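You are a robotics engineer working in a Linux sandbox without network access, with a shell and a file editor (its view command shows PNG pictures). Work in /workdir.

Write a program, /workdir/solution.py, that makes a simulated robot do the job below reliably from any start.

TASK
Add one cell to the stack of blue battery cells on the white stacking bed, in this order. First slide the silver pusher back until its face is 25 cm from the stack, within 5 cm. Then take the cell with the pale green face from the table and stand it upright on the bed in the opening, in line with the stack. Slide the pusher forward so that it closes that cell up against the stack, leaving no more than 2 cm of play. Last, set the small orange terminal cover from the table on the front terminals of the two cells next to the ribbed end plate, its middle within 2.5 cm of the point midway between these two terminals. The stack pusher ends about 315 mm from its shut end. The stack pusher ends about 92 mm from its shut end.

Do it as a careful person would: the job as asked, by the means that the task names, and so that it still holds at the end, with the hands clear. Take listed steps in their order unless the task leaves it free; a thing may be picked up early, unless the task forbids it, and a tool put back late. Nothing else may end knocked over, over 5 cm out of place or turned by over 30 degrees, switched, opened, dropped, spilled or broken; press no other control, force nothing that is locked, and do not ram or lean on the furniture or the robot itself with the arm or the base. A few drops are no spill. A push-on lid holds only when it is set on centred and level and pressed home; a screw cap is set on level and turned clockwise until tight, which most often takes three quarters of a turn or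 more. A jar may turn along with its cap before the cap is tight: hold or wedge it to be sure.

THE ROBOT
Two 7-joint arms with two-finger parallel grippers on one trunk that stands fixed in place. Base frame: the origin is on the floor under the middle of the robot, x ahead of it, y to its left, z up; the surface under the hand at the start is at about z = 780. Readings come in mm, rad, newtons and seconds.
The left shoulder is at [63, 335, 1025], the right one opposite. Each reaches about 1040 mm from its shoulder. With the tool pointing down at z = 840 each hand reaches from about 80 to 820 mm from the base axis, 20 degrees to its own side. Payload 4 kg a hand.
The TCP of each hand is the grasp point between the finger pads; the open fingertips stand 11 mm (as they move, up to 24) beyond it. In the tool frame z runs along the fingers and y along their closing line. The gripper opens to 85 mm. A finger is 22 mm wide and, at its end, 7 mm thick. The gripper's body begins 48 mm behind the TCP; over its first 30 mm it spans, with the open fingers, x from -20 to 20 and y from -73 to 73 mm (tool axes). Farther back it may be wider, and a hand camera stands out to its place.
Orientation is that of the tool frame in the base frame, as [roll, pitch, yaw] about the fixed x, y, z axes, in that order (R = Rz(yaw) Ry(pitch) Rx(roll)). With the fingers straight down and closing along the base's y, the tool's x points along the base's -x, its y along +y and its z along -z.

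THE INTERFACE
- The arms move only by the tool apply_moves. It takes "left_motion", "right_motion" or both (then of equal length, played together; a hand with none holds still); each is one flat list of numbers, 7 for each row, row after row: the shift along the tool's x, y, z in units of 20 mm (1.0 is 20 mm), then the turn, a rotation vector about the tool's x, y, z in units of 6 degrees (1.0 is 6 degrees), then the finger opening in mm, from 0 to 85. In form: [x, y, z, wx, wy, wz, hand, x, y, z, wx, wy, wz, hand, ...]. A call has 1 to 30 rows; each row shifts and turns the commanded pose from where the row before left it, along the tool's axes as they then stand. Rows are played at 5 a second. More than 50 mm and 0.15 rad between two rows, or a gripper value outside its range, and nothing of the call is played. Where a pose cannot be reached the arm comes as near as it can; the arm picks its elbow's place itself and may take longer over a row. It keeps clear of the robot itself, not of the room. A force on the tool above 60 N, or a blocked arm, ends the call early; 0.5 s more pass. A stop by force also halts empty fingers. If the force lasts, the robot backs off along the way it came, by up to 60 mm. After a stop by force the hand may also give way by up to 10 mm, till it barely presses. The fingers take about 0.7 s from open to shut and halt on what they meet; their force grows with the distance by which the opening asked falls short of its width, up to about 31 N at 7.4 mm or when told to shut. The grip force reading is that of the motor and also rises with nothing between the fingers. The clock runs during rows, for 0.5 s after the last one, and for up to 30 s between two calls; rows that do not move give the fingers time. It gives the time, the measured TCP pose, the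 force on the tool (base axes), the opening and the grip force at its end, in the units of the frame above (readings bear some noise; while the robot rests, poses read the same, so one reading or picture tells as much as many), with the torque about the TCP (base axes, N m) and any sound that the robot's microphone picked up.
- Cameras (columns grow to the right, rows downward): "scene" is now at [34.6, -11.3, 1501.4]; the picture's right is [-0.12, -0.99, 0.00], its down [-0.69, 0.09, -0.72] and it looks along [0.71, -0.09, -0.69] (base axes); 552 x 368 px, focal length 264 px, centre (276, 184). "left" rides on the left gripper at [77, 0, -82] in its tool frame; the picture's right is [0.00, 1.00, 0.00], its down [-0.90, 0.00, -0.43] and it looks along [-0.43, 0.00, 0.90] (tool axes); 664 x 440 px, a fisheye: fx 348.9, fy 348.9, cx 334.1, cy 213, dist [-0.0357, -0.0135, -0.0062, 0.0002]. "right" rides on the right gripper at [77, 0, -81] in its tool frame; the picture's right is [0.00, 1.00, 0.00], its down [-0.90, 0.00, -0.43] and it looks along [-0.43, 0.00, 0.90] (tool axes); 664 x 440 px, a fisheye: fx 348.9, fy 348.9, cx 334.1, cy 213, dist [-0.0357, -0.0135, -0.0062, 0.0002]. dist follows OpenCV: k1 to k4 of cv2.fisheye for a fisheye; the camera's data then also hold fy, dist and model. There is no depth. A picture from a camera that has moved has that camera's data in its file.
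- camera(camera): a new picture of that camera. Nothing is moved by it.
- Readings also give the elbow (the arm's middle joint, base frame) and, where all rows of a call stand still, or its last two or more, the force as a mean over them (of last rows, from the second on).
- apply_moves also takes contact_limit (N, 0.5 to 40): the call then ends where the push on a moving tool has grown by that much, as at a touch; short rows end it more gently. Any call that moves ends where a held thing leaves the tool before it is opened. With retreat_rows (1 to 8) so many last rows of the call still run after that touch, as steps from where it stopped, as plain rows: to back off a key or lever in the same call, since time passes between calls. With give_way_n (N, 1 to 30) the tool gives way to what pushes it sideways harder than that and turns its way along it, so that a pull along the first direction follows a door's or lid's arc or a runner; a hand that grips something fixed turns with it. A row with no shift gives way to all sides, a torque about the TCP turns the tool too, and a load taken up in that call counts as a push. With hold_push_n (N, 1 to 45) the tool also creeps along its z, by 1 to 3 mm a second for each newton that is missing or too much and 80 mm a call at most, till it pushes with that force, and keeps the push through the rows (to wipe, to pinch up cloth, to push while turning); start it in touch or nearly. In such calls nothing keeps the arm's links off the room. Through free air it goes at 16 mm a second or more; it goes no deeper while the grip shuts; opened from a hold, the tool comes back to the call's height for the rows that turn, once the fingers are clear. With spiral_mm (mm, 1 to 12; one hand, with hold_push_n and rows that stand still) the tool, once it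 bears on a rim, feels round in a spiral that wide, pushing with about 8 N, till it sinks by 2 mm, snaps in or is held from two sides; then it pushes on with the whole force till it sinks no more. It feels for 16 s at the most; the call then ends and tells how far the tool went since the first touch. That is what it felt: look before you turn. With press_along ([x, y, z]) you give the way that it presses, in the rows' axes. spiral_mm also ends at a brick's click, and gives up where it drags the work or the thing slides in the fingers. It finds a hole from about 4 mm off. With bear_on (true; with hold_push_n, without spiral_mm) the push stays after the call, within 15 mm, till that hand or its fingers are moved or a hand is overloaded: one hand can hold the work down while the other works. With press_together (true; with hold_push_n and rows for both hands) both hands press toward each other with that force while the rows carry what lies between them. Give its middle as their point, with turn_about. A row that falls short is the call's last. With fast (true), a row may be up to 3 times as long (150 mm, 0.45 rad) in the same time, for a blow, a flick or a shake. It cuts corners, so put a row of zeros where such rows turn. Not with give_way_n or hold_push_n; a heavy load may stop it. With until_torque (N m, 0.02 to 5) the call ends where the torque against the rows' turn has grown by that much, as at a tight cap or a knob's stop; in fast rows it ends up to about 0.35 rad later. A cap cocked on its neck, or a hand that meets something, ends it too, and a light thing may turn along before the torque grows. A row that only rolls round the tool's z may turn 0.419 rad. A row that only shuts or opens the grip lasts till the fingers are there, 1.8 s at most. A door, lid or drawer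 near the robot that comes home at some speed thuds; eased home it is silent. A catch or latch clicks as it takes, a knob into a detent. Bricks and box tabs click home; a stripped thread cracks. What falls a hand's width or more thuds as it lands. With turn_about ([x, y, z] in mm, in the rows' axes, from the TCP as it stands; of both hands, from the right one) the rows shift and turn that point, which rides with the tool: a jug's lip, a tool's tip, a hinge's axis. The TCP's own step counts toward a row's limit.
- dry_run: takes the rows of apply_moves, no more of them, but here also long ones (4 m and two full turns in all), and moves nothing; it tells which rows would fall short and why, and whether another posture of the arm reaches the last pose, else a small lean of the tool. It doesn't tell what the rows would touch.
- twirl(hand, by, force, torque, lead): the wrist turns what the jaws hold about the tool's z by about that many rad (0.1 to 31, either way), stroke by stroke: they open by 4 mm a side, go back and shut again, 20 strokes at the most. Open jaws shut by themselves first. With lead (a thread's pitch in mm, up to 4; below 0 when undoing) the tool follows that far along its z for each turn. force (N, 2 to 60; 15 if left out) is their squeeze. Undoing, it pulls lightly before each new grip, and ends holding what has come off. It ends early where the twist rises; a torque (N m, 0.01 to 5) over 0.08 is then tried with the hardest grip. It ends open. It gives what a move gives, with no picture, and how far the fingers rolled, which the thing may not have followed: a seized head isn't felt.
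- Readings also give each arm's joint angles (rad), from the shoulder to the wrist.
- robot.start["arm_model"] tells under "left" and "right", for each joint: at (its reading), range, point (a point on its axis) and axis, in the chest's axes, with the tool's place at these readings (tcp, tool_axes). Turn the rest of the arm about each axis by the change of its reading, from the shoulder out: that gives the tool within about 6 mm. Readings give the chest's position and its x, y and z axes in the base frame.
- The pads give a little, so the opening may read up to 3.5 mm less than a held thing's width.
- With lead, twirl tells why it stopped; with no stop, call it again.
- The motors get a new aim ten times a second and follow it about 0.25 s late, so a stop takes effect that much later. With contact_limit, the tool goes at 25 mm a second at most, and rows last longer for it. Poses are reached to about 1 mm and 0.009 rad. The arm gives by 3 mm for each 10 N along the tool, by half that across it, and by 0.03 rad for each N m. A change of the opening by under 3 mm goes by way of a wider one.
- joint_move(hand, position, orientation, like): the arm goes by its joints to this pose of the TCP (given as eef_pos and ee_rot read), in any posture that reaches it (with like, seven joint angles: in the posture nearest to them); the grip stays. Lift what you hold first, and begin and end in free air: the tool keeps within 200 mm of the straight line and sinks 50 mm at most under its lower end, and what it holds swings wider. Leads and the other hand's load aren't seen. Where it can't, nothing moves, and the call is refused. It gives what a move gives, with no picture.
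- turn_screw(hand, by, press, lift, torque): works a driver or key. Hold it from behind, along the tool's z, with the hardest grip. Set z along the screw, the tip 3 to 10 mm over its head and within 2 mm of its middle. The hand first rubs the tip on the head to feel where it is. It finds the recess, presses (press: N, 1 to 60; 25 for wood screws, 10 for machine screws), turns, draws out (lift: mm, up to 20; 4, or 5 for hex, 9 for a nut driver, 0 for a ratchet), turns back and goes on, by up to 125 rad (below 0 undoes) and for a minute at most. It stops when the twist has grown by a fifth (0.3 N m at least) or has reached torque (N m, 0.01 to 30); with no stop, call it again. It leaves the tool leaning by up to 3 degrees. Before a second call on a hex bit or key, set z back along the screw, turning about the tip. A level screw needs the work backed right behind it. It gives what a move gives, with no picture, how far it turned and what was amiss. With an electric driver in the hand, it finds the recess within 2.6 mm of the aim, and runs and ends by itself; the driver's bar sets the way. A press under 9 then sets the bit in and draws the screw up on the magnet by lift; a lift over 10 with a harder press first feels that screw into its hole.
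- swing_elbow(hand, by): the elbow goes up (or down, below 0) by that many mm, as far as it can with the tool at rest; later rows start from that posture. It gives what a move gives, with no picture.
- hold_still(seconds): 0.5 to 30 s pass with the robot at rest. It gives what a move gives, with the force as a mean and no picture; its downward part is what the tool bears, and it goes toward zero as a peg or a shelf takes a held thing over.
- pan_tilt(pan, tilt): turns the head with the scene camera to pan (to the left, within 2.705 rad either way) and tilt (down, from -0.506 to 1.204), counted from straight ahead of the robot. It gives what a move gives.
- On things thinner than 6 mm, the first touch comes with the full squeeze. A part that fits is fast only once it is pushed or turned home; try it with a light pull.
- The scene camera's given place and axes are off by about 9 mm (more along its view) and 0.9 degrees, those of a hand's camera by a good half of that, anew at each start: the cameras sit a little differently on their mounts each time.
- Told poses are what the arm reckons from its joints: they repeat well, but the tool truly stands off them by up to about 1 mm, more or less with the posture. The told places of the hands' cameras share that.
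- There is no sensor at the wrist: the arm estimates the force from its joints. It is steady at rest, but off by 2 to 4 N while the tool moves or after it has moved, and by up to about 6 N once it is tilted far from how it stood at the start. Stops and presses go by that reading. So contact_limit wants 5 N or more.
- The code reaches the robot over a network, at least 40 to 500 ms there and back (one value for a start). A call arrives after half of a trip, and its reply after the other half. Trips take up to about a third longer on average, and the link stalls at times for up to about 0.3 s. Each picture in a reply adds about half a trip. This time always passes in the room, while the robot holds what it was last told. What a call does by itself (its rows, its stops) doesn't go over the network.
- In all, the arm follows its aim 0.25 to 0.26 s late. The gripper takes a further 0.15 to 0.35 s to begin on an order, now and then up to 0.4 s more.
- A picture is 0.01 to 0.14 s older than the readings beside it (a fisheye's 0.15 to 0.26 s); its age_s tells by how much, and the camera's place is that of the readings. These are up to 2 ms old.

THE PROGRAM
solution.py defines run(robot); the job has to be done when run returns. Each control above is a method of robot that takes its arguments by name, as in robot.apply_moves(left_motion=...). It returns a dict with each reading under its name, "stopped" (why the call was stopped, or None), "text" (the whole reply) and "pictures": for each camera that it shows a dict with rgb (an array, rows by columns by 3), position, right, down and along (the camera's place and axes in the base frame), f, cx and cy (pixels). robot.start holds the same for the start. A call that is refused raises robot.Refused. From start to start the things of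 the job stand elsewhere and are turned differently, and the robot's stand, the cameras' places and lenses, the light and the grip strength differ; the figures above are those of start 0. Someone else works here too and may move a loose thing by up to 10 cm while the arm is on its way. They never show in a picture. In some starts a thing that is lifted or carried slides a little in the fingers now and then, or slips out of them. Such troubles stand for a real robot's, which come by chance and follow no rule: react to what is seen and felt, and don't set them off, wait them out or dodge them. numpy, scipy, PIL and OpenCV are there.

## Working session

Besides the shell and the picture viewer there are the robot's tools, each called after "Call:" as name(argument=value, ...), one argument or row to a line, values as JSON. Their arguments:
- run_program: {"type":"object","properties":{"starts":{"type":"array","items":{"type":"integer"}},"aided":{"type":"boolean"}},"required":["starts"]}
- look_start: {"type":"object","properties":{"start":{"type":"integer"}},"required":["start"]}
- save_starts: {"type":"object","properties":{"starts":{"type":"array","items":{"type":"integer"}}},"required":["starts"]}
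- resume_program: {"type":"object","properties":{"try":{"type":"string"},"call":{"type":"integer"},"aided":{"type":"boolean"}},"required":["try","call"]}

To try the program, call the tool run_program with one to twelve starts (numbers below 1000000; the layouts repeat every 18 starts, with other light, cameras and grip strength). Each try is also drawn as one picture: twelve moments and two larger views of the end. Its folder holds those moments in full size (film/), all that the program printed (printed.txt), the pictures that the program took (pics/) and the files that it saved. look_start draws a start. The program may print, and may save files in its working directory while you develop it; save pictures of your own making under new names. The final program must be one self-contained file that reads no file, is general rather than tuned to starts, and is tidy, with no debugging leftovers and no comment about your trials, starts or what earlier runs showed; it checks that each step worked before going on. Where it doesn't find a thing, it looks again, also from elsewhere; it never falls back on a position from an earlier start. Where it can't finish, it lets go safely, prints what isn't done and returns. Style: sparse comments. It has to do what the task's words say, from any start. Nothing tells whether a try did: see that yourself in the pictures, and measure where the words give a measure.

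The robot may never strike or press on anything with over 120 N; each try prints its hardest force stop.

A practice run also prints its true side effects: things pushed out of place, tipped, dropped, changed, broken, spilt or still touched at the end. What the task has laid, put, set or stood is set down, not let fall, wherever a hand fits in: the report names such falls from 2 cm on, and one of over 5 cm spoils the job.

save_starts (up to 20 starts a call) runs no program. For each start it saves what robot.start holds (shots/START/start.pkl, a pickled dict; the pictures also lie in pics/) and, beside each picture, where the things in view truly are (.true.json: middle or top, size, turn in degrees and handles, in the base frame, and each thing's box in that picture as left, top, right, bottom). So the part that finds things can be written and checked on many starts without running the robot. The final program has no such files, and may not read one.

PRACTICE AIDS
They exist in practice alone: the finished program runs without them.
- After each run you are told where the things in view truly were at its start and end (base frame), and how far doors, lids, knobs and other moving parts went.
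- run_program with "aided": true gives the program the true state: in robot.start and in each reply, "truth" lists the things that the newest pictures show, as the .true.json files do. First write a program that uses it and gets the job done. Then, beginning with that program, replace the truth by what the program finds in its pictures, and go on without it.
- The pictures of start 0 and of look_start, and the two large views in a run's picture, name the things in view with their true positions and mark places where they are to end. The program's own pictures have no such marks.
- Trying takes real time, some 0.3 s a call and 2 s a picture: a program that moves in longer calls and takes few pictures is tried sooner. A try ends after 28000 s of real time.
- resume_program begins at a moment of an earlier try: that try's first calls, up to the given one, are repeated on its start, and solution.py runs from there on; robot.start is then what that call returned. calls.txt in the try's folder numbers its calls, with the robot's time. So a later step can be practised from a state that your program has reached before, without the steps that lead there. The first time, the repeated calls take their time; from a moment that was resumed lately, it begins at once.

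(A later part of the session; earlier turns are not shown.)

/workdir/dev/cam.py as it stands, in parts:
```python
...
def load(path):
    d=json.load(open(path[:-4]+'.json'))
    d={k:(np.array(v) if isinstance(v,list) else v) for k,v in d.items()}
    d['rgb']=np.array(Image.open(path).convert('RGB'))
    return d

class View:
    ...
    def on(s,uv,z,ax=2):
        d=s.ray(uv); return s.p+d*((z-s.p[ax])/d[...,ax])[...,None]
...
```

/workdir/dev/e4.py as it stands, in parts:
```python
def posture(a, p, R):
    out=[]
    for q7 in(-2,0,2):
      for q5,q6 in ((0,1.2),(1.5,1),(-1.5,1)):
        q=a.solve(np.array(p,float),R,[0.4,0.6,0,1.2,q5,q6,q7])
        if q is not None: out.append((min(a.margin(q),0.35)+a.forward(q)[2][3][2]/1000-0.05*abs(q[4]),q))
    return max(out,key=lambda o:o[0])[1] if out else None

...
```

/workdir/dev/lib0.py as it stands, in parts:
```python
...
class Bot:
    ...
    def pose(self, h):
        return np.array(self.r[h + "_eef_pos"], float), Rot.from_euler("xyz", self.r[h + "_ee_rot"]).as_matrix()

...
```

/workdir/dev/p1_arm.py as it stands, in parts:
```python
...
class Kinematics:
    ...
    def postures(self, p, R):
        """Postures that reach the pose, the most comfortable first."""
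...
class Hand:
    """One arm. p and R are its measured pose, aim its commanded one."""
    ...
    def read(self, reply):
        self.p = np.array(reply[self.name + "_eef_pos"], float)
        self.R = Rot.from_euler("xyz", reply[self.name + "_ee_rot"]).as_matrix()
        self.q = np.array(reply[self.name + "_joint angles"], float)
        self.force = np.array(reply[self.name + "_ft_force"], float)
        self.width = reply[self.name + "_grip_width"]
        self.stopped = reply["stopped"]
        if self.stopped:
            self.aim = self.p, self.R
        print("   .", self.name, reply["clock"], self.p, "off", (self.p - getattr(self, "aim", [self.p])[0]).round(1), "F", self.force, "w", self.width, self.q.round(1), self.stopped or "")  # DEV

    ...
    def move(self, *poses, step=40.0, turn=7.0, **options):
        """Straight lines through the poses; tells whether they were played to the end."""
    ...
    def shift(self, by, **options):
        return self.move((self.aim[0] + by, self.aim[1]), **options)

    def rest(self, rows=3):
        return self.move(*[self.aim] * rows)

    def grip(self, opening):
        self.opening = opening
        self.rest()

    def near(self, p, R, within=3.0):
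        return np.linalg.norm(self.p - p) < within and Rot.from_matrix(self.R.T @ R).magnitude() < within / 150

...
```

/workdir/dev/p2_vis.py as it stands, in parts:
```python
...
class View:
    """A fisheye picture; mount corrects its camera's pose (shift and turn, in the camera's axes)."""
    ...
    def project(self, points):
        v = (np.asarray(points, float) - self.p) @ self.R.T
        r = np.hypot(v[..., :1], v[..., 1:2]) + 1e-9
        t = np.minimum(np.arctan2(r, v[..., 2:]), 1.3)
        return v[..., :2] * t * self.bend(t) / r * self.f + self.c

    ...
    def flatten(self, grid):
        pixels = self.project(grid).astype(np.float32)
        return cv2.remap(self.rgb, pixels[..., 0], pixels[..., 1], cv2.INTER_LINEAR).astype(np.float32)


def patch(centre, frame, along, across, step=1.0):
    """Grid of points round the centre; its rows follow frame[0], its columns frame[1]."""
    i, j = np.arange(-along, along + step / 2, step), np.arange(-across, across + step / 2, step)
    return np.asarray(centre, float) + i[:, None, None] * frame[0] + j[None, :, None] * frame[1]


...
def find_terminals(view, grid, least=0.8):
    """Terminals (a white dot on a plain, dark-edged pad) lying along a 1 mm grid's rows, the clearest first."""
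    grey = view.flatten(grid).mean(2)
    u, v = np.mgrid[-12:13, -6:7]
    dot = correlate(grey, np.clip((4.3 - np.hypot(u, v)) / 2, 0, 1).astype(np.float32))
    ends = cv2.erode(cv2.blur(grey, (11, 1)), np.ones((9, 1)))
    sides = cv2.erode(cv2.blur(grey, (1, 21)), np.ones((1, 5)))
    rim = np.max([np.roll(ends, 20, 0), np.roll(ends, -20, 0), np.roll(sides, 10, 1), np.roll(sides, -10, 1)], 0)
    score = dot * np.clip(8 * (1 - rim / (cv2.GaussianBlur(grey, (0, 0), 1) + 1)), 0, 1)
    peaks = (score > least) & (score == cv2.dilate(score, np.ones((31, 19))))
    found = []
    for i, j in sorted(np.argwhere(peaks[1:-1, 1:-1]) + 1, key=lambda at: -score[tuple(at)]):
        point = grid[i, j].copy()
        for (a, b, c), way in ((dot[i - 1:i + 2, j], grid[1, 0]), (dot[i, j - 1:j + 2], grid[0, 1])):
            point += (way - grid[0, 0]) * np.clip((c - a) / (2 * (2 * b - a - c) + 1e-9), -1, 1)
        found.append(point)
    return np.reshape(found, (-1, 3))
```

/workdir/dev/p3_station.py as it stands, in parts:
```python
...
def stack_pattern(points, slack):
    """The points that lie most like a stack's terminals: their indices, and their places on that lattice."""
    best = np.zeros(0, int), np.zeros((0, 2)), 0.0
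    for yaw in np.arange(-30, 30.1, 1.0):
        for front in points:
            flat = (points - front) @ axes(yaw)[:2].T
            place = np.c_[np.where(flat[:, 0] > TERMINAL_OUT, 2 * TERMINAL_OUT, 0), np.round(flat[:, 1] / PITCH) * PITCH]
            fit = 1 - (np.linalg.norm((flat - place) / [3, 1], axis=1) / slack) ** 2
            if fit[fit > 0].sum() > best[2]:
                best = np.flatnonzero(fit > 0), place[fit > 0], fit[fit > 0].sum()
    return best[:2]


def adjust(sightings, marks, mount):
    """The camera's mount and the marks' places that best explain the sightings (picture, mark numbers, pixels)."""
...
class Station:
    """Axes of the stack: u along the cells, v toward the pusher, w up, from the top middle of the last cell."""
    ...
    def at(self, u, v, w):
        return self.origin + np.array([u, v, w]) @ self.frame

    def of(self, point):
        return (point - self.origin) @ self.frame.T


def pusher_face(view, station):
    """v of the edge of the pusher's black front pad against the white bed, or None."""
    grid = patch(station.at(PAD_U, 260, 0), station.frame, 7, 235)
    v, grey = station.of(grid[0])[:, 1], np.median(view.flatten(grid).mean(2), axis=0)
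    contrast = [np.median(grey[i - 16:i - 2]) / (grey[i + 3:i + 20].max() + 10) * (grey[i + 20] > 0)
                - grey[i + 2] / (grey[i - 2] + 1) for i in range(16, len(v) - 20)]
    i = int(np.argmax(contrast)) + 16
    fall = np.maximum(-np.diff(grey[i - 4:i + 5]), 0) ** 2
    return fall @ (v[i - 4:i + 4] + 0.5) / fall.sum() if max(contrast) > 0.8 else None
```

```bash
cd /workdir && cat > dev/p0_head.py <<'EOF'
"""Adds a cell to the battery stack: pusher back, cell in, pusher forward, terminal cover on.

Lengths are in mm, angles in degrees. The left hand works the pusher; the right hand carries.
The arm cannot hold the cell out over the middle of the bed, so it stands the cell on the ledge
in front of the opening and slides it in from there by its near end.
"""
import cv2
import numpy as np
from scipy.optimize import least_squares
from scipy.spatial.transform import Rotation as Rot
LOG = open("log.txt", "w")  # DEV
def log(*a): print(*a, file=LOG, flush=True)  # DEV
np.set_printoptions(precision=1, suppress=True, linewidth=200)  # DEV

UP = np.array([0.0, 0.0, 1.0])
TABLE = 780.0
CLEAR = TABLE + 310
HOVER = 90.0

CELL_LENGTH, CELL_WIDTH, CELL_HEIGHT = 300.0, 26.0, 95.0
TERMINAL_OUT, PITCH = 124.0, 27.0
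COVER_LENGTH, COVER_WIDTH, COVER_HEIGHT = 47.0, 26.0, 12.0

# The shape of the machine, in the axes of Station.
BED, LEDGE = -CELL_HEIGHT, 28 - CELL_HEIGHT
LEDGE_FRONT, LEDGE_BACK, FAR_RAIL = -250.0, -152.0, 39.0
PAD_U, RIB_U, RIB_TOP, RIB_BEHIND_FACE = -129.0, -230.0, -9.0, 71.5
SHUT_FROM_FIRST_CELL = 82.0
SLOT = 80.0

OPENING, OPEN_TRAVEL = 250.0, 315.0
MOST_PLAY, CLOSED_TRAVEL = 20.0, 92.0

CAMERA_IN_TOOL = np.array([77.0, 0.0, -81.5])
CAMERA_LEAN = 25.5


class Failed(Exception):
    pass


def axes(yaw):
    """Rows: level direction of the yaw, its left, up."""
    return Rot.from_euler("z", yaw, degrees=True).as_matrix().T


def bearing(v):
    return np.degrees(np.arctan2(v[1], v[0]))


def wrap(angle, period=360.0):
    return (angle + period / 2) % period - period / 2


def leaning(heading, lean):
    """Tool axes: fingers leaning from straight down toward the heading, camera on top."""
    return Rot.from_euler("yz", [-lean, heading], degrees=True).as_matrix() @ np.diag([1.0, -1.0, -1.0])


def viewing(target, heading, slant, distance):
    """Tool pose whose camera faces the target from that far, slanted from the vertical."""
    R = leaning(heading, slant + CAMERA_LEAN)
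    return np.asarray(target) - distance * leaning(heading, slant)[:, 2] - R @ CAMERA_IN_TOOL, R
EOF
python - <<'EOF'
s=open('/workdir/dev/p1_arm.py').read()
a=s.index('    def near(self')
s=s[:a]+'''    def near(self, p, R, within=4.0):
        return np.linalg.norm(self.p - p) < within and Rot.from_matrix(self.R.T @ R).magnitude() < within / 100

    def reaches(self, *poses):
        rows = sum((row for row, _ in self.rows(poses, 150, 25)), [])
        log("   dry", self.robot.dry_run(**{self.name + "_motion": rows})["text"][:150])  # DEV
        try:
            return "fall short" not in self.robot.dry_run(**{self.name + "_motion": rows})["text"]
        except self.robot.Refused:
            return False

    def rise(self):
        if self.p[2] < CLEAR - 5:
            self.shift((CLEAR - self.aim[0][2]) * UP)

    def swing(self, p, R):
        """By the joints to a pose in free air, in a comfortable posture."""
        for q in self.arm.postures(p, R):
            try:
                reply = self.robot.joint_move(hand=self.name, position=p.tolist(), like=q.tolist(),
                                              orientation=Rot.from_matrix(R).as_euler("xyz").tolist())
            except self.robot.Refused:
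                log("   refused", q)  # DEV
                continue
            self.aim = p, R
            self.read(reply)
            if self.near(p, R):
                return True
            self.aim = self.p, self.R
        return False

    def go(self, p, R, afresh=False):
        """Over everything on the bench to a pose; tells whether it got there."""
        over = np.array([p[0], p[1], max(p[2], CLEAR)])
        log(" go", self.name, p, round(bearing(R[:, 0])), round(np.degrees(np.arccos(-R[2, 2]))))  # DEV
        self.rise()
        if afresh or not self.reaches((over, R), (p, R)):
            if not (self.swing(over, R) and self.reaches((p, R))):
                return False
        return self.move((over, R), (p, R), (p, R)) and self.near(p, R)

    def draw(self, way, goal, within=0.7):
        """Drags what is held until the tool stands at goal along the way; the aim leads by what the arm gives."""
        for _ in range(12):
            miss = goal - self.p @ way
            if abs(miss) < within:
                return True
            if not self.shift(miss * way, step=5, contact_limit=35):
                break
        return False

    def ease(self):
        self.move((self.p, self.aim[1]), step=5)

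    def let_go(self, by=20.0):
        self.grip(min(self.width + by, 85.0))
        self.shift(35 * UP, step=12)
        self.rise()

    def look(self):
        self.rest(1)
        reply = self.robot.camera(camera=self.name)
        log("   truth", [(t["name"][:9], t.get("centre"), t.get("now"), t.get("yaw"), t.get("tilt")) for t in reply.get("truth", []) if t["name"][:7] in ("green-f", "stack p", "termina") and "button" not in t["name"]])  # DEV
        return View(reply["pictures"][self.name], self.mount)

    def search(self, find, target, heading, distance, angles=((0, 25), (25, 42), (-20, 38), (45, 15))):
        """What find makes out in a picture of the target, tried from several sides, or None."""
        for turn, slant in angles:
            if self.go(*viewing(target, heading + turn, slant, distance)):
                found = find(self.look())
                log(" found", found)  # DEV
                if found is not None:
                    return found
        return None
'''
s=s.replace('print("   ."','log("   ."')
open('/workdir/dev/p1_arm.py','w').write(s)
s=open('/workdir/dev/p2_vis.py').read()
s=s[:s.index('    return np.reshape(found, (-1, 3))')]+'''    return np.reshape(found, (-1, 3))


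def find_cell(view, centre, reach, yaws):
    """Top middle and yaw of an upright cell whose top is level with the centre, or None."""
    for yaw in yaws:
        dots = find_terminals(view, patch(centre, axes(yaw), *reach), least=0.7)
        for a, b in ((a, b) for i, a in enumerate(dots) for b in dots[:i]):
            length, turn = np.linalg.norm(a - b), wrap(bearing(a - b) - yaw, 180)
            if abs(length - 2 * TERMINAL_OUT) < 7 and abs(turn) < 10:
                red, _, blue = view.flatten(patch((a + b) / 2, axes(yaw + turn), 22, 7)).mean((0, 1))
                if blue > 1.15 * red:
                    return (a + b) / 2, yaw + turn
    return None


def find_cover(view, centre, frame, reach):
    """Middle and yaw of the orange cover, its middle level with the centre, or None."""
    grid = patch(centre, frame, *reach)
    red, green, blue = cv2.GaussianBlur(view.flatten(grid), (0, 0), 0.8).transpose(2, 0, 1)
    orange = (red - blue > 0.25 * red + 10) & (red > 1.12 * green)
    mask = cv2.morphologyEx(orange.astype(np.uint8), cv2.MORPH_OPEN, np.ones((3, 3)))
    for outline in cv2.findContours(mask, cv2.RETR_EXTERNAL, cv2.CHAIN_APPROX_NONE)[0]:
        corners = grid[0, 0] + cv2.boxPoints(cv2.minAreaRect(outline))[:, ::-1] @ frame[:2]
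        short, long = sorted([corners[1] - corners[0], corners[2] - corners[1]], key=np.linalg.norm)
        width, length = np.linalg.norm(short), np.linalg.norm(long)
        if (-6 < length - COVER_LENGTH < 12 and -5 < width - COVER_WIDTH < 12
                and cv2.contourArea(outline) > 0.8 * width * length):
            return corners.mean(0), bearing(long)
    return None
'''
open('/workdir/dev/p2_vis.py','w').write(s)
s=open('/workdir/dev/p3_station.py').read()
s=s.replace('''def pusher_face(view''','''def survey(hand):
    """Finds the stack, and on its terminals the true mount of this hand's camera."""
    for y in (-150, 100, -400, -150):
        if hand.go(*viewing([800, y, TABLE + 190], 0, 30, 370), afresh=True):
            view = hand.look()
            marks = find_terminals(view, patch([880, y, TABLE + 190], axes(0), 280, 280))
            which, places = stack_pattern(marks, 6)
            if min(np.sum(places[:, 0] == 0), np.sum(places[:, 0] > 0)) >= 2:
                break
    else:
        raise Failed("the stack was not found")
    marks, mount = marks[which], np.zeros(6)
    station = Station(marks, places)
    sightings = [(view.pic, np.arange(len(marks)), view.project(marks))]
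    for u, v, turn, slant, distance in ((-25, -50, 0, 25, 300), (-25, -50, 50, 30, 300), (-90, -50, 0, 50, 330),
                                        (-100, 70, 0, 20, 280), (-70, -20, -25, 35, 310), WATCH):
        if not hand.go(*viewing(station.at(u, v, 0), station.yaw + turn, slant, distance)):
            continue
        view, which = hand.look(), []
        dots = find_terminals(view, patch(station.at(0, -50, 0), station.frame, 160, 140))
        dots = dots[np.abs(np.abs(station.of(dots)[:, 0]) - TERMINAL_OUT) < 15]
        for dot in dots:
            apart = np.linalg.norm((marks - dot)[:, :2], axis=1)
            which.append(apart.argmin() if apart.min() < 12 else len(marks))
            marks = marks if apart.min() < 12 else np.vstack([marks, dot])
        sightings.append((view.pic, np.array(which, int), view.project(dots)))
        marks, hand.mount = adjust(sightings, marks, hand.mount)
        sure = marks[np.bincount(np.concatenate([seen[1] for seen in sightings])) >= 2]
        which, places = stack_pattern(sure, 4)
        if len(set(places[:, 0])) == 2:
            station = Station(sure[which], places)
        log(" survey", len(dots), len(marks), len(which), hand.mount, station.origin, station.yaw, station.cells, station.first_top)  # DEV
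    if len(sightings) < 4 or len(station.cells) < 2 or np.abs(np.diff(station.cells) - PITCH).max() > 3:
        raise Failed("the stack could not be measured")
    return station


def pusher_face(view''').replace("marks, mount = marks[which], np.zeros(6)","marks = marks[which]")
open('/workdir/dev/p3_station.py','w').write(s)
s=open('/workdir/dev/p0_head.py').read()
s=s.replace("SLOT = 80.0\n","SLOT = 80.0\nWATCH = -70, -40, 10, 40, 320\n")
open('/workdir/dev/p0_head.py','w').write(s)
EOF
cat > dev/p4_job.py <<'EOF'


def find_pusher(hand, station, guess):
    """v of the pusher's face, seen from a little behind it."""
    for _ in range(5):
        beside, face = guess + 50, None
        if hand.go(*viewing(station.at(PAD_U, beside, 0), station.yaw, 20, 260)):
            face = pusher_face(hand.look(), station)
        log(" face", beside, face)  # DEV
        if face is not None and 15 < beside - face < 110:
            return face
        guess = (guess + 120) % 420 if face is None else face
    raise Failed("the pusher was not found")


def take_pusher(hand, station, guess):
    for _ in range(3):
        guess = find_pusher(hand, station, guess)
        p, R = station.at(RIB_U, guess + RIB_BEHIND_FACE, RIB_TOP), leaning(station.yaw, 30)
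        hand.grip(50)
        if hand.go(p + 40 * UP, R) and hand.move((p, R), step=5, contact_limit=12):
            hand.grip(0)
            if 1.5 < hand.width < 10:
                return
        hand.let_go(45)
    raise Failed("the pusher's rib could not be gripped")


def slide_pusher(hand, station, face, within):
    way = station.frame[1]
    if not hand.draw(way, station.origin @ way + face + RIB_BEHIND_FACE, within):
        log(" draw fell short")  # DEV


def open_pusher(hand, station):
    # The opening and the travel from the shut end are both given; aim between what they call for.
    by_opening = CELL_WIDTH / 2 + OPENING
    by_travel = station.cells[0] + SHUT_FROM_FIRST_CELL + OPEN_TRAVEL
    goal, face = np.clip((by_opening + by_travel) / 2, by_opening - 25, by_opening + 25), 150
    for _ in range(3):
        take_pusher(hand, station, face)
        slide_pusher(hand, station, goal, 2.0)
        hand.ease()
        hand.let_go(40)
        face = find_pusher(hand, station, goal)
        if abs(face - goal) < 15:
            return face
    raise Failed("the pusher would not slide back")


def gap_to_stack(view, station):
    """Gap between the new cell and the stack, the mean of its two ends, or None."""
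    gaps = []
    for u in (-TERMINAL_OUT, TERMINAL_OUT):
        v = station.of(find_terminals(view, patch(station.at(u, 50, 0), station.frame, 35, 75)))[:, 1]
        last, new = v[np.abs(v) < 6], v[v > CELL_WIDTH - 6]
        if not (len(last) and len(new)):
            return None
        gaps.append(new[0] - last[0] - CELL_WIDTH)
    log(" gaps", gaps)  # DEV
    return np.mean(gaps)


def close_pusher(hand, watcher, station, face):
    def measure():
        u, v, turn, slant, distance = WATCH
        gap = watcher.search(lambda view: gap_to_stack(view, station), station.at(u, v, 0), station.yaw + turn,
                             distance, angles=((0, slant), (5, slant + 10), (10, slant - 8)))
        if gap is None:
            raise Failed("the new cell was not seen beside the stack")
        return gap

    # Go as near to the given travel from the shut end as the allowed play lets.
    touching = 1.5 * CELL_WIDTH
    play = np.clip(station.cells[0] + SHUT_FROM_FIRST_CELL + CLOSED_TRAVEL - touching, 1.0, MOST_PLAY - 2.5)
    for _ in range(3):
        take_pusher(hand, station, face)
        slide_pusher(hand, station, touching + play + 8, 2.0)
        for _ in range(5):
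            excess = measure() - play
            if excess < 0.8:
                break
            hand.rest(1)
            slide_pusher(hand, station, station.of(hand.p)[1] - RIB_BEHIND_FACE - min(excess, 15), 0.6)
        hand.ease()
        hand.let_go(40)
        gap = measure()
        if gap < MOST_PLAY - 0.8:
            return
        face = touching + gap
    raise Failed("the pusher did not close the cell up")


# ---------------------------------------------------------------- the cell

def headings(yaw):
    """Both ways of facing along a line, the handier one for the right arm first."""
    return sorted((wrap(yaw - 70) + 70, wrap(yaw + 110) + 70), key=lambda heading: abs(heading - 70))


def locate_cell(hand, station, place):
    """Top middle and yaw of the loose cell if it stands upright at that place, or None."""
    if place == "table":
        for y in (80, -180, 300):
            middle = np.array([station.at(-500, 0, 0)[0], y, TABLE + CELL_HEIGHT])
            found = hand.search(lambda view: find_cell(view, middle, (320, 320), range(0, 180, 15)), middle, 70, 400,
                                angles=((0, 25), (30, 40), (-40, 20)))
            if found is not None:
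                return found
        return None
    middle = station.at(-200, SLOT, LEDGE - BED) if place == "ledge" else station.at(0, SLOT, 0)
    yaws = station.yaw + np.array([0, -15, 15])
    return hand.search(lambda view: find_cell(view, middle, (220, 62), yaws), middle - 25 * station.frame[0],
                       station.yaw, 320, angles=((0, 30), (25, 42), (-20, 35)))


def sees_terminal(hand, spot, yaw):
    dots = find_terminals(hand.look(), patch(spot, axes(yaw), 40, 25), least=0.7)
    log(" terminal", spot, dots - spot)  # DEV
    return any(np.linalg.norm(dots - spot, axis=1) < 5)


def grip_cell(hand, p, R):
    hand.move((p + 35 * UP, R))
    if hand.move((p, R), step=5, contact_limit=12):
        hand.grip(0)
        if abs(hand.width - CELL_WIDTH) < 4:
            return True
    hand.let_go(35)
    return False


def set_down(hand, p, R, spare=12.0):
    """Lowers what is held until it bears, at about that pose."""
    if hand.move((p + spare * UP, R), step=12):
        hand.move((p - spare * UP, R), step=2, contact_limit=10)


def carry_to_ledge(hand, station, top, yaw):
    for lean, heading in ((lean, heading) for lean in (50, 40, 25) for heading in headings(yaw)):
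        # The gripper's body must stay above the cell's top.
        depth = min(48 * np.cos(np.radians(lean)) - 20 * np.sin(np.radians(lean)) - 8, 20)
        back = 8 * lean / 50
        p, R = top - back * axes(heading)[0] - depth * UP, leaning(heading, lean)
        goal, Q = station.at(LEDGE_FRONT + 28 - back, SLOT, LEDGE - BED - depth), leaning(station.yaw, lean)
        high = station.origin[2] + 12 + CELL_HEIGHT - depth
        way = [(p + (high - p[2]) * UP, R), (goal - 110 * station.frame[0] + (high - goal[2]) * UP, Q),
               (goal + 30 * UP, Q)]
        if hand.arm.postures(p, R) and hand.go(p + HOVER * UP, R, afresh=True) and hand.reaches((p, R), *way):
            break
    else:
        raise Failed("the cell is out of reach")
    hand.grip(65)
    if not (sees_terminal(hand, top + TERMINAL_OUT * axes(heading)[0], heading) and grip_cell(hand, p, R)):
        return False
    carried = hand.shift(25 * UP, step=6) and hand.move(*way, step=25, turn=5)
    hand.look()  # DEV
    if carried and abs(hand.width - CELL_WIDTH) < 4:
        set_down(hand, goal, Q)
        hand.let_go()
        return True
    hand.let_go()
    return False


def slide_in(hand, station, top, yaw):
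    """By its near end, slides the cell off the ledge, tips its far end on to the bed and lowers it in line."""
    lean, inset, depth = 45, 18.0, 20.0
    start = top + (inset - CELL_LENGTH / 2) * axes(yaw)[0] - depth * UP

    def holding(u, w, pitch):
        """Tool pose with the cell's far lower edge at u, w and its near end raised by the pitch."""
        tipped = Rot.from_euler("y", pitch, degrees=True).apply([inset - CELL_LENGTH, 0, CELL_HEIGHT - depth])
        return station.at(*(tipped + [u, SLOT, w])), leaning(station.yaw, lean - pitch)

    span = FAR_RAIL + 14 - LEDGE_BACK
    pitch = np.degrees(np.arcsin((LEDGE - BED) / span))
    inside = LEDGE_BACK + 7 + CELL_LENGTH
    if not hand.go(start + HOVER * UP, leaning(yaw, lean)):
        raise Failed("the cell on the ledge is out of reach")
    hand.grip(55)
    if not (sees_terminal(hand, top - TERMINAL_OUT * axes(yaw)[0], yaw) and grip_cell(hand, start, leaning(yaw, lean))):
        return False
    # While the cell overhangs, the hand holds its near end down on the ledge.
    far = station.of(top)[0] + CELL_LENGTH / 2
    done = hand.move(holding(max(far + 40, -20), LEDGE - 1, 0), holding(LEDGE_BACK + span, LEDGE - 4, 0), step=8, turn=2)
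    hand.look()  # DEV
    done = done and hand.move(holding(LEDGE_BACK + span, BED, pitch), step=3, turn=1)
    hand.look()  # DEV
    done = done and hand.move(holding(LEDGE_BACK + span + 20, BED + 2, pitch), holding(inside - 2, BED + 2, pitch), step=8)
    hand.look()  # DEV
    done = done and hand.move(holding(inside, BED + 2, 1), step=4, turn=1)
    hand.look()  # DEV
    done = done and hand.move(holding(inside, BED, 0), step=2)
    hand.look()  # DEV
    if done:
        hand.draw(station.frame[0], holding(CELL_LENGTH / 2 + 1, BED, 0)[0] @ station.frame[0], 1.0)
        hand.ease()
    hand.let_go()
    return done


def load_cell(hand, station):
    places = ["table", "ledge", "bed"]
    for _ in range(8):
        for place in places:
            found = locate_cell(hand, station, place)
            if found is not None:
                break
        else:
            raise Failed("the cell was not found standing upright")
        if place == "bed":
            log(" on bed", station.of(found[0]), found[1])  # DEV
            return
        if place == "table":
            places = ["ledge", "table", "bed"] if carry_to_ledge(hand, station, *found) else ["table", "ledge", "bed"]
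        else:
            places = ["bed", "ledge", "table"] if slide_in(hand, station, *found) else ["ledge", "bed", "table"]
    raise Failed("the cell could not be stood on the bed")


# ---------------------------------------------------------------- the cover

def locate_cover(hand, station):
    for y in (-200, 80, -420):
        middle = np.array([station.at(-500, 0, 0)[0], y, TABLE + COVER_HEIGHT / 2])
        found = hand.search(lambda view: find_cover(view, middle, axes(0), (260, 260)), middle, 30, 430,
                            angles=((0, 15), (50, 30)))
        if found is not None:
            return found
    raise Failed("the cover was not found")


def take_cover(hand, middle, yaw, lean, rise):
    for heading in headings(yaw + 90):
        R = leaning(heading, lean)
        if hand.go(middle + (rise + HOVER) * UP, R, afresh=True):
            break
    else:
        raise Failed("the cover is out of reach")
    hand.grip(72)
    for _ in range(4):
        found = find_cover(hand.look(), middle, axes(heading), (130, 130))
        log(" cover", found)  # DEV
        if found is None:
            return False
        moved, turn = np.linalg.norm(found[0] - middle), wrap(found[1] + 90 - heading, 180)
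        middle, heading = found[0], heading + turn
        p, R = middle - 6 * axes(heading)[0] + rise * UP, leaning(heading, lean)
        if moved < 6 and abs(turn) < 6:
            hand.move((p + 25 * UP, R))
            if hand.move((p, R), step=4, contact_limit=10):
                hand.grip(0)
                if abs(hand.width - COVER_LENGTH) < 5 and hand.shift(25 * UP, step=8):
                    return True
            hand.let_go()
            return False
        hand.move((p + HOVER * UP, R))
    return False


def fit_cover(hand, station):
    lean, rise = 30, 20.0
    goal = station.at(-TERMINAL_OUT, station.cells[:2].mean(), max(station.first_top, 0) + COVER_HEIGHT / 2)
    for _ in range(5):
        if not take_cover(hand, *locate_cover(hand, station), lean, rise):
            continue
        p, R = goal - 6 * station.frame[0] + rise * UP, leaning(station.yaw, lean)
        high = p[2] + 45
        hand.move((hand.aim[0] + (high - hand.aim[0][2]) * UP, hand.aim[1]), (p + 45 * UP, R), step=25, turn=5)
        hand.look()  # DEV
        set_down(hand, p, R, 6)
        hand.let_go(12)
        found = hand.search(lambda view: find_cover(view, goal, station.frame, (80, 80)), goal, station.yaw, 260)
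        if found is not None and np.linalg.norm(found[0] - goal) < 15:
            return
    raise Failed("the cover could not be set on the terminals")


# ---------------------------------------------------------------- the job

def park(hand, afresh=False):
    hand.go(np.array([400, 480 * hand.arm.outward, CLEAR + 80]), leaning(0, 25), afresh)


def run(robot):
    left, right = Hand(robot, "left"), Hand(robot, "right")
    park(left, afresh=True)
    station = survey(right)
    face = open_pusher(left, station)
    park(left)
    load_cell(right, station)
    u, v, turn, slant, distance = WATCH
    right.go(*viewing(station.at(u, v, 0), station.yaw + turn, slant, distance))
    close_pusher(left, right, station, face)
    park(left)
    fit_cover(right, station)
    park(right)
EOF
cat > build.sh <<'EOF'
cd /workdir && cat dev/p0_head.py dev/p1_arm.py dev/p2_vis.py dev/p3_station.py dev/p4_job.py > solution.py && python -m py_compile solution.py && wc -l solution.py
EOF
sh build.sh; cd dev; cat > u6.py <<'EOF'
import glob, pickle, time
from cam import load
exec(open('../solution.py').read())
TR={1:(353,149,-37),5:(348,60,-40),8:(341,91,164),16:(514,150,-90)}
for s in (1,5,8,16):
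    pics=[load(f) for f in sorted(glob.glob(f'../runs/008_start{s}/pics/*_right.png'))]
    mount,marks,pl=pickle.load(open(f'cal{s}.pkl','rb'))
    for p in [pics[0]]+pics[9:]:
        v=View(p,mount)
        print(s,find_cover(v,np.array([400,-200,786.]),axes(0),(260,260)),find_cell(v,np.array([400,80,875.]),(320,320),range(0,180,15)))
EOF
python u6.py
```

```text
741 solution.py
1 (array([ 356.5, -131. ,  786. ]), np.float64(0.0)) (array([354.2, 149.5, 875. ]), np.float64(142.89777207789132))
1 (array([ 355.5, -130. ,  786. ]), np.float64(0.0)) None
1 (array([ 355.5, -129.5,  786. ]), np.float64(0.0)) (array([353.5, 149.8, 875. ]), np.float64(142.88702904163137))
5 (array([ 644.5, -367.5,  786. ]), np.float64(90.0)) (array([348.3,  60.5, 875. ]), np.float64(140.3855891785934))
5 None None
5 (array([ 373.3, -264.2,  786. ]), np.float64(135.0)) (array([571.5, -48.1, 875. ]), np.float64(95.65600437907278))
8 (array([ 343.8, -201.7,  786. ]), np.float64(24.227722051955276)) (array([343.7,  88.7, 875. ]), np.float64(164.07527349559967))
8 None (array([571.4, 265.5, 875. ]), np.float64(83.24041144892765))
8 (array([ 340.6, -202.2,  786. ]), np.float64(23.962485027560874)) (array([569. ,  -2.7, 875. ]), np.float64(95.54190256519574))
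16 (array([ 498.8, -133.9,  786. ]), np.float64(105.25514475188656)) (array([512.8, 150.4, 875. ]), np.float64(90.00301225107506))
16 (array([ 500. , -133.5,  786. ]), np.float64(105.25513112600316)) (array([513.7, 151. , 875. ]), np.float64(90.04265112234653))
16 (array([ 499.2, -133.1,  786. ]), np.float64(105.64222878042779)) (array([513.2, 150.1, 875. ]), np.float64(90.11816190484001))
```

```bash
cd /workdir && python - <<'EOF'
s=open('dev/p2_vis.py').read()
s=s.replace('''                red, _, blue = view.flatten(patch((a + b) / 2, axes(yaw + turn), 22, 7)).mean((0, 1))
                if blue > 1.15 * red:
                    return (a + b) / 2, yaw + turn
''','''                red, green, blue = view.flatten(patch((a + b) / 2, axes(yaw + turn), 24, 7)).transpose(2, 0, 1)
                log("   band", (a + b) / 2, np.percentile((blue - red) / (blue + 1), [5, 50]) * 100, blue.min(), blue.mean())  # DEV
                if np.percentile(blue - 1.12 * red, 5) > 0 and blue.min() > 0.75 * blue.mean() > 75:
                    return (a + b) / 2, yaw + turn
''')
s=s.replace('''        if (-6 < length - COVER_LENGTH < 12 and -5 < width - COVER_WIDTH < 12
                and cv2.contourArea(outline) > 0.8 * width * length):
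''','''        left, top, columns, rows = cv2.boundingRect(outline)
        filled = mask[top:top + rows, left:left + columns].sum() / ((width + 1) * (length + 1))
        log("   blob", corners.mean(0), round(width), round(length), round(filled, 2), view.flatten(patch(corners.mean(0), frame, 5, 5)).mean((0, 1))) if length > 25 else 0  # DEV
        if -6 < length - COVER_LENGTH < 12 and -5 < width - COVER_WIDTH < 12 and filled > 0.8:
''')
open('dev/p2_vis.py','w').write(s)
s=open('dev/p4_job.py').read()
s=s.replace('''        middle = np.array([station.at(-500, 0, 0)[0], y, TABLE + COVER_HEIGHT / 2])
        found = hand.search(lambda view: find_cover(view, middle, axes(0), (260, 260)), middle, 30, 430,''','''        middle = np.array([station.at(-520, 0, 0)[0], y, TABLE + COVER_HEIGHT / 2])
        found = hand.search(lambda view: find_cover(view, middle, axes(0), (230, 280)), middle, 30, 430,''')
open('dev/p4_job.py','w').write(s)
EOF
sh build.sh; cd dev; python u6.py | cut -c1-150; cat log.txt | cut -c1-120
```

```text
744 solution.py
1 (array([ 356.5, -131. ,  786. ]), np.float64(0.0)) (array([354.2, 149.5, 875. ]), np.float64(142.89777207789132))
1 (array([ 355.5, -130. ,  786. ]), np.float64(0.0)) None
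1 (array([ 355.5, -129.5,  786. ]), np.float64(0.0)) (array([353.5, 149.8, 875. ]), np.float64(142.88702904163137))
5 (array([ 644.5, -367.5,  786. ]), np.float64(90.0)) (array([348.3,  60.5, 875. ]), np.float64(140.3855891785934))
5 None None
5 (array([ 373.3, -264.2,  786. ]), np.float64(135.0)) None
8 (array([ 343.8, -201.7,  786. ]), np.float64(24.227722051955276)) (array([343.7,  88.7, 875. ]), np.float64(164.07527349559967))
8 None None
8 (array([ 340.6, -202.2,  786. ]), np.float64(23.962485027560874)) None
16 (array([ 498.8, -133.9,  786. ]), np.float64(105.25514475188656)) (array([512.8, 150.4, 875. ]), np.float64(90.00301225107506))
16 (array([ 500. , -133.5,  786. ]), np.float64(105.25513112600316)) (array([513.7, 151. , 875. ]), np.float64(90.04265112234653))
16 (array([ 499.2, -133.1,  786. ]), np.float64(105.64222878042779)) (array([513.2, 150.1, 875. ]), np.float64(90.11816190484001))
   blob [ 642.  -259.5  786. ] 36 89 0.77 [107.9  81.9  26.7]
   blob [648.6 -82.9 786. ] 36 287 0.53 [111.3  87.   42.9]
   blob [ 356.5 -131.   786. ] 26 47 0.95 [231.6 136.4  87.5]
   band [354.2 149.5 875. ] [40.4 47.8] 210.0 233.51564
   blob [645.5 -91.7 786. ] 39 303 0.6 [142.  110.   50.3]
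   blob [ 638.5 -278.5  786. ] 43 89 0.84 [95.5 69.6 15.3]
   blob [ 355.5 -130.   786. ] 28 47 0.96 [233.4 135.   80.7]
   blob [644.4 -78.4 786. ] 35 278 0.59 [138.8 108.9  54.2]
   blob [ 639.5 -251.   786. ] 41 86 0.82 [101.7  75.8  25.1]
   blob [ 355.5 -129.5  786. ] 25 45 0.95 [232.4 144.7 102.1]
   band [353.5 149.8 875. ] [40.6 47.3] 205.0 222.37688
   blob [ 644.5 -367.5  786. ] 31 51 0.85 [74.2 58.  16.9]
   band [348.3  60.5 875. ] [45.1 52.7] 181.0 212.40137
   blob [ 639. -395.  786.] 42 88 0.81 [105.7  80.7   9.1]
   blob [ 638.5 -189.   786. ] 43 334 0.64 [139.3 114.9  52.8]
   blob [ 648.6 -157.8  786. ] 41 353 0.61 [190.7 161.5  90.5]
   blob [ 639.  -367.5  786. ] 42 89 0.81 [119.4  92.1  15.2]
   blob [ 373.3 -264.2  786. ] 27 49 0.94 [254.6 151.3  73.3]
   band [571.5 -48.1 875. ] [10.1 45. ] 49.0 111.71429
   band [571.4 -48.1 875. ] [10.  44.8] 49.0 111.601364
   blob [ 643.5 -307.   786. ] 33 78 0.63 [111.1  96.   45.7]
   blob [ 651. -106.  786.] 30 332 0.33 [131.8 114.6  55.8]
   blob [ 343.8 -201.7  786. ] 24 45 0.91 [227.4 153.8 114.1]
   band [343.7  88.7 875. ] [49.2 57.1] 217.0 247.7102
   blob [ 638.5 -336.5  786. ] 43 83 0.71 [97.  79.7 19.5]
   blob [ 644.2 -133.   786. ] 36 331 0.42 [136.4 116.   49. ]
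   band [571.4 265.5 875. ] [33.6 53.6] 96.0 139.78094
   blob [ 644.5 -108.9  786. ] 26 301 0.36 [155.6 136.4  74.1]
   blob [ 639. -311.  786.] 42 82 0.74 [106.1  88.8  30. ]
   blob [ 340.6 -202.2  786. ] 25 45 0.9 [237.8 161.5 114.5]
   band [569.   -2.7 875. ] [29.2 53. ] 49.0 124.517006
   band [570.7 245.9 875. ] [37.3 58.2] 83.0 132.72382
   band [568.9  -2.7 875. ] [29.  52.7] 49.0 124.36599
   blob [ 498.8 -133.9  786. ] 27 47 0.91 [254.7 180.5 118.5]
   band [512.8 150.4 875. ] [31.6 41.9] 240.0 252.92245
   blob [ 500.  -133.5  786. ] 27 49 0.92 [232.1 131.3  66.3]
   band [513.7 151.  875. ] [35.2 42.5] 244.0 253.22585
   blob [ 499.2 -133.1  786. ] 26 46 0.9 [254.4 183.1 134. ]
   band [513.2 150.1 875. ] [30.9 41. ] 242.0 252.52518
```

```bash
cd /workdir && sed -i 's/orange = (red - blue > 0.25 \* red + 10) \& (red > 1.12 \* green)/orange = (red - blue > 0.25 * red + 15) \& (red - green > 0.6 * (green - blue))/' dev/p2_vis.py && sh build.sh; cd dev; python u6.py | cut -c1-70; grep blob log.txt | cut -c1-120
```

```text
744 solution.py
1 (array([ 356.5, -131. ,  786. ]), np.float64(0.0)) (array([354.2, 14
1 (array([ 355.3, -130.3,  786. ]), np.float64(1.909133936572772)) Non
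1 (array([ 355.4, -129.6,  786. ]), np.float64(1.591127406486571)) (ar
5 (array([ 373.2, -264.9,  786. ]), np.float64(136.54815769897797)) (a
5 None None
5 (array([ 373., -264.,  786.]), np.float64(135.0)) None
8 (array([ 343.8, -201.9,  786. ]), np.float64(23.198580105740884)) (a
8 None None
8 (array([ 340.7, -202.4,  786. ]), np.float64(23.198559657258635)) No
16 (array([ 498.7, -134. ,  786. ]), np.float64(105.524086879136)) (ar
16 (array([ 499.9, -133.5,  786. ]), np.float64(105.5241033445475)) (a
16 (array([ 499.4, -133.3,  786. ]), np.float64(105.64221374663782)) (
   blob [658.5  16.5 786. ] 3 41 0.84 [149.4 122.1  76.3]
   blob [ 657.5 -166.   786. ] 5 68 0.72 [142.  114.1  65.9]
   blob [ 356.5 -131.   786. ] 26 47 0.94 [231.6 136.4  87.5]
   blob [649.  31. 786.] 6 28 0.75 [131.2 107.4  69.1]
   blob [648.2  -8.1 786. ] 7 44 0.69 [129.6 106.9  71.1]
   blob [ 355.3 -130.3  786. ] 28 47 0.93 [233.2 134.5  79.7]
   blob [652.   -5.5 786. ] 4 37 0.77 [123.4 101.9  68.3]
   blob [650.5 -81.  786. ] 3 44 0.91 [136.5 112.4  73.9]
   blob [ 651.9 -149.5  786. ] 7 87 0.63 [121.4  98.8  62.3]
   blob [ 637.3 -132.5  786. ] 5 43 0.52 [94.3 74.7 44.2]
   blob [ 355.4 -129.6  786. ] 24 45 0.94 [232.3 144.4 101.6]
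   blob [ 373.2 -264.9  786. ] 26 48 0.92 [234.8 141.   75.8]
   blob [ 373. -264.  786.] 27 48 0.94 [254.6 151.3  73.2]
   blob [ 343.8 -201.9  786. ] 24 44 0.91 [227.4 153.5 113.6]
   blob [ 340.7 -202.4  786. ] 24 45 0.9 [237.9 161.3 114.2]
   blob [ 498.7 -134.   786. ] 26 47 0.92 [254.7 180.5 118.5]
   blob [ 499.9 -133.5  786. ] 27 49 0.92 [232.2 131.4  66.4]
   blob [ 499.4 -133.3  786. ] 26 45 0.89 [254.4 182.7 133.2]
```

Call:
run_program(
  starts=[0],
  aided=true,
)

```text
start 0: the program crashed; ended at 212 s after 206 calls; force stops 0; side effects: none; picture: runs/010_start0/film.png
truly, at the start (base frame, mm): stack pusher middle [738.0, 81.0, 899.0], slid to -80.0 (shut 90.0, open -500.0); green-faced battery cell middle [414.0, 89.0, 827.0], turned 109.0 degrees; stacking bed middle [891.0, 307.0, 872.0], turned -90.0 degrees; terminal cover middle [431.0, -199.0, 786.0], turned 94.0 degrees; first two front terminals top [776.0, -221.0, 973.0], turned -90.0 degrees; bolt middle [452.0, -350.0, 789.0], turned -90.0 degrees
truly, at the end (base frame, mm): stack pusher middle [738.0, 215.0, 899.0], slid to -214.2 (shut 90.0, open -500.0); green-faced battery cell middle [677.0, -44.0, 950.0], turned 0.0 degrees; stacking bed middle [891.0, 307.0, 872.0], turned -90.0 degrees; terminal cover middle [431.0, -199.0, 786.0], turned 94.0 degrees; first two front terminals top [776.0, -221.0, 973.0], turned -90.0 degrees; height gauge block middle [410.0, 630.0, 825.0], turned -85.0 degrees; busbar middle [423.0, 469.0, 787.0], turned -94.0 degrees; busbar middle [375.0, 469.0, 787.0], turned -93.0 degrees; busbar tray middle [400.0, 470.0, 790.0], turned -90.0 degrees; busbar middle [423.0, 525.0, 787.0], turned -89.0 degrees; busbar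 middle [375.0, 525.0, 787.0], turned -94.0 degrees; busbar middle [423.0, 413.0, 787.0], turned -91.0 degrees; busbar middle [375.0, 413.0, 787.0], turned -87.0 degrees; mica board middle [265.0, 540.0, 781.0], turned -88.0 degrees
truly, parts that move: stack pusher slides from 90 (shut) to -500 (open) mm: -80 at the start, -214.2 to -80 on the way, -214.2 at the end; hold-down clamp slides from 0 (shut) to 10 (open) mm: -0 at the start, -0 to -0 on the way, -0 at the end; pusher back button slides from 0 (shut) to 5 (open) mm: -0 at the start, -0 to -0 on the way, -0 at the end; stack press button slides from 0 (shut) to 5 (open) mm: -0 at the start, -0 to -0 on the way, -0 at the end
Traceback (most recent call last):
  File "solution.py", line 738, in run
    load_cell(right, station)
    ~~~~~~~~~^^^^^^^^^^^^^^^^
  File "solution.py", line 657, in load_cell
    raise Failed("the cell was not found standing upright")
<run_path>.Failed: the cell was not found standing upright
```

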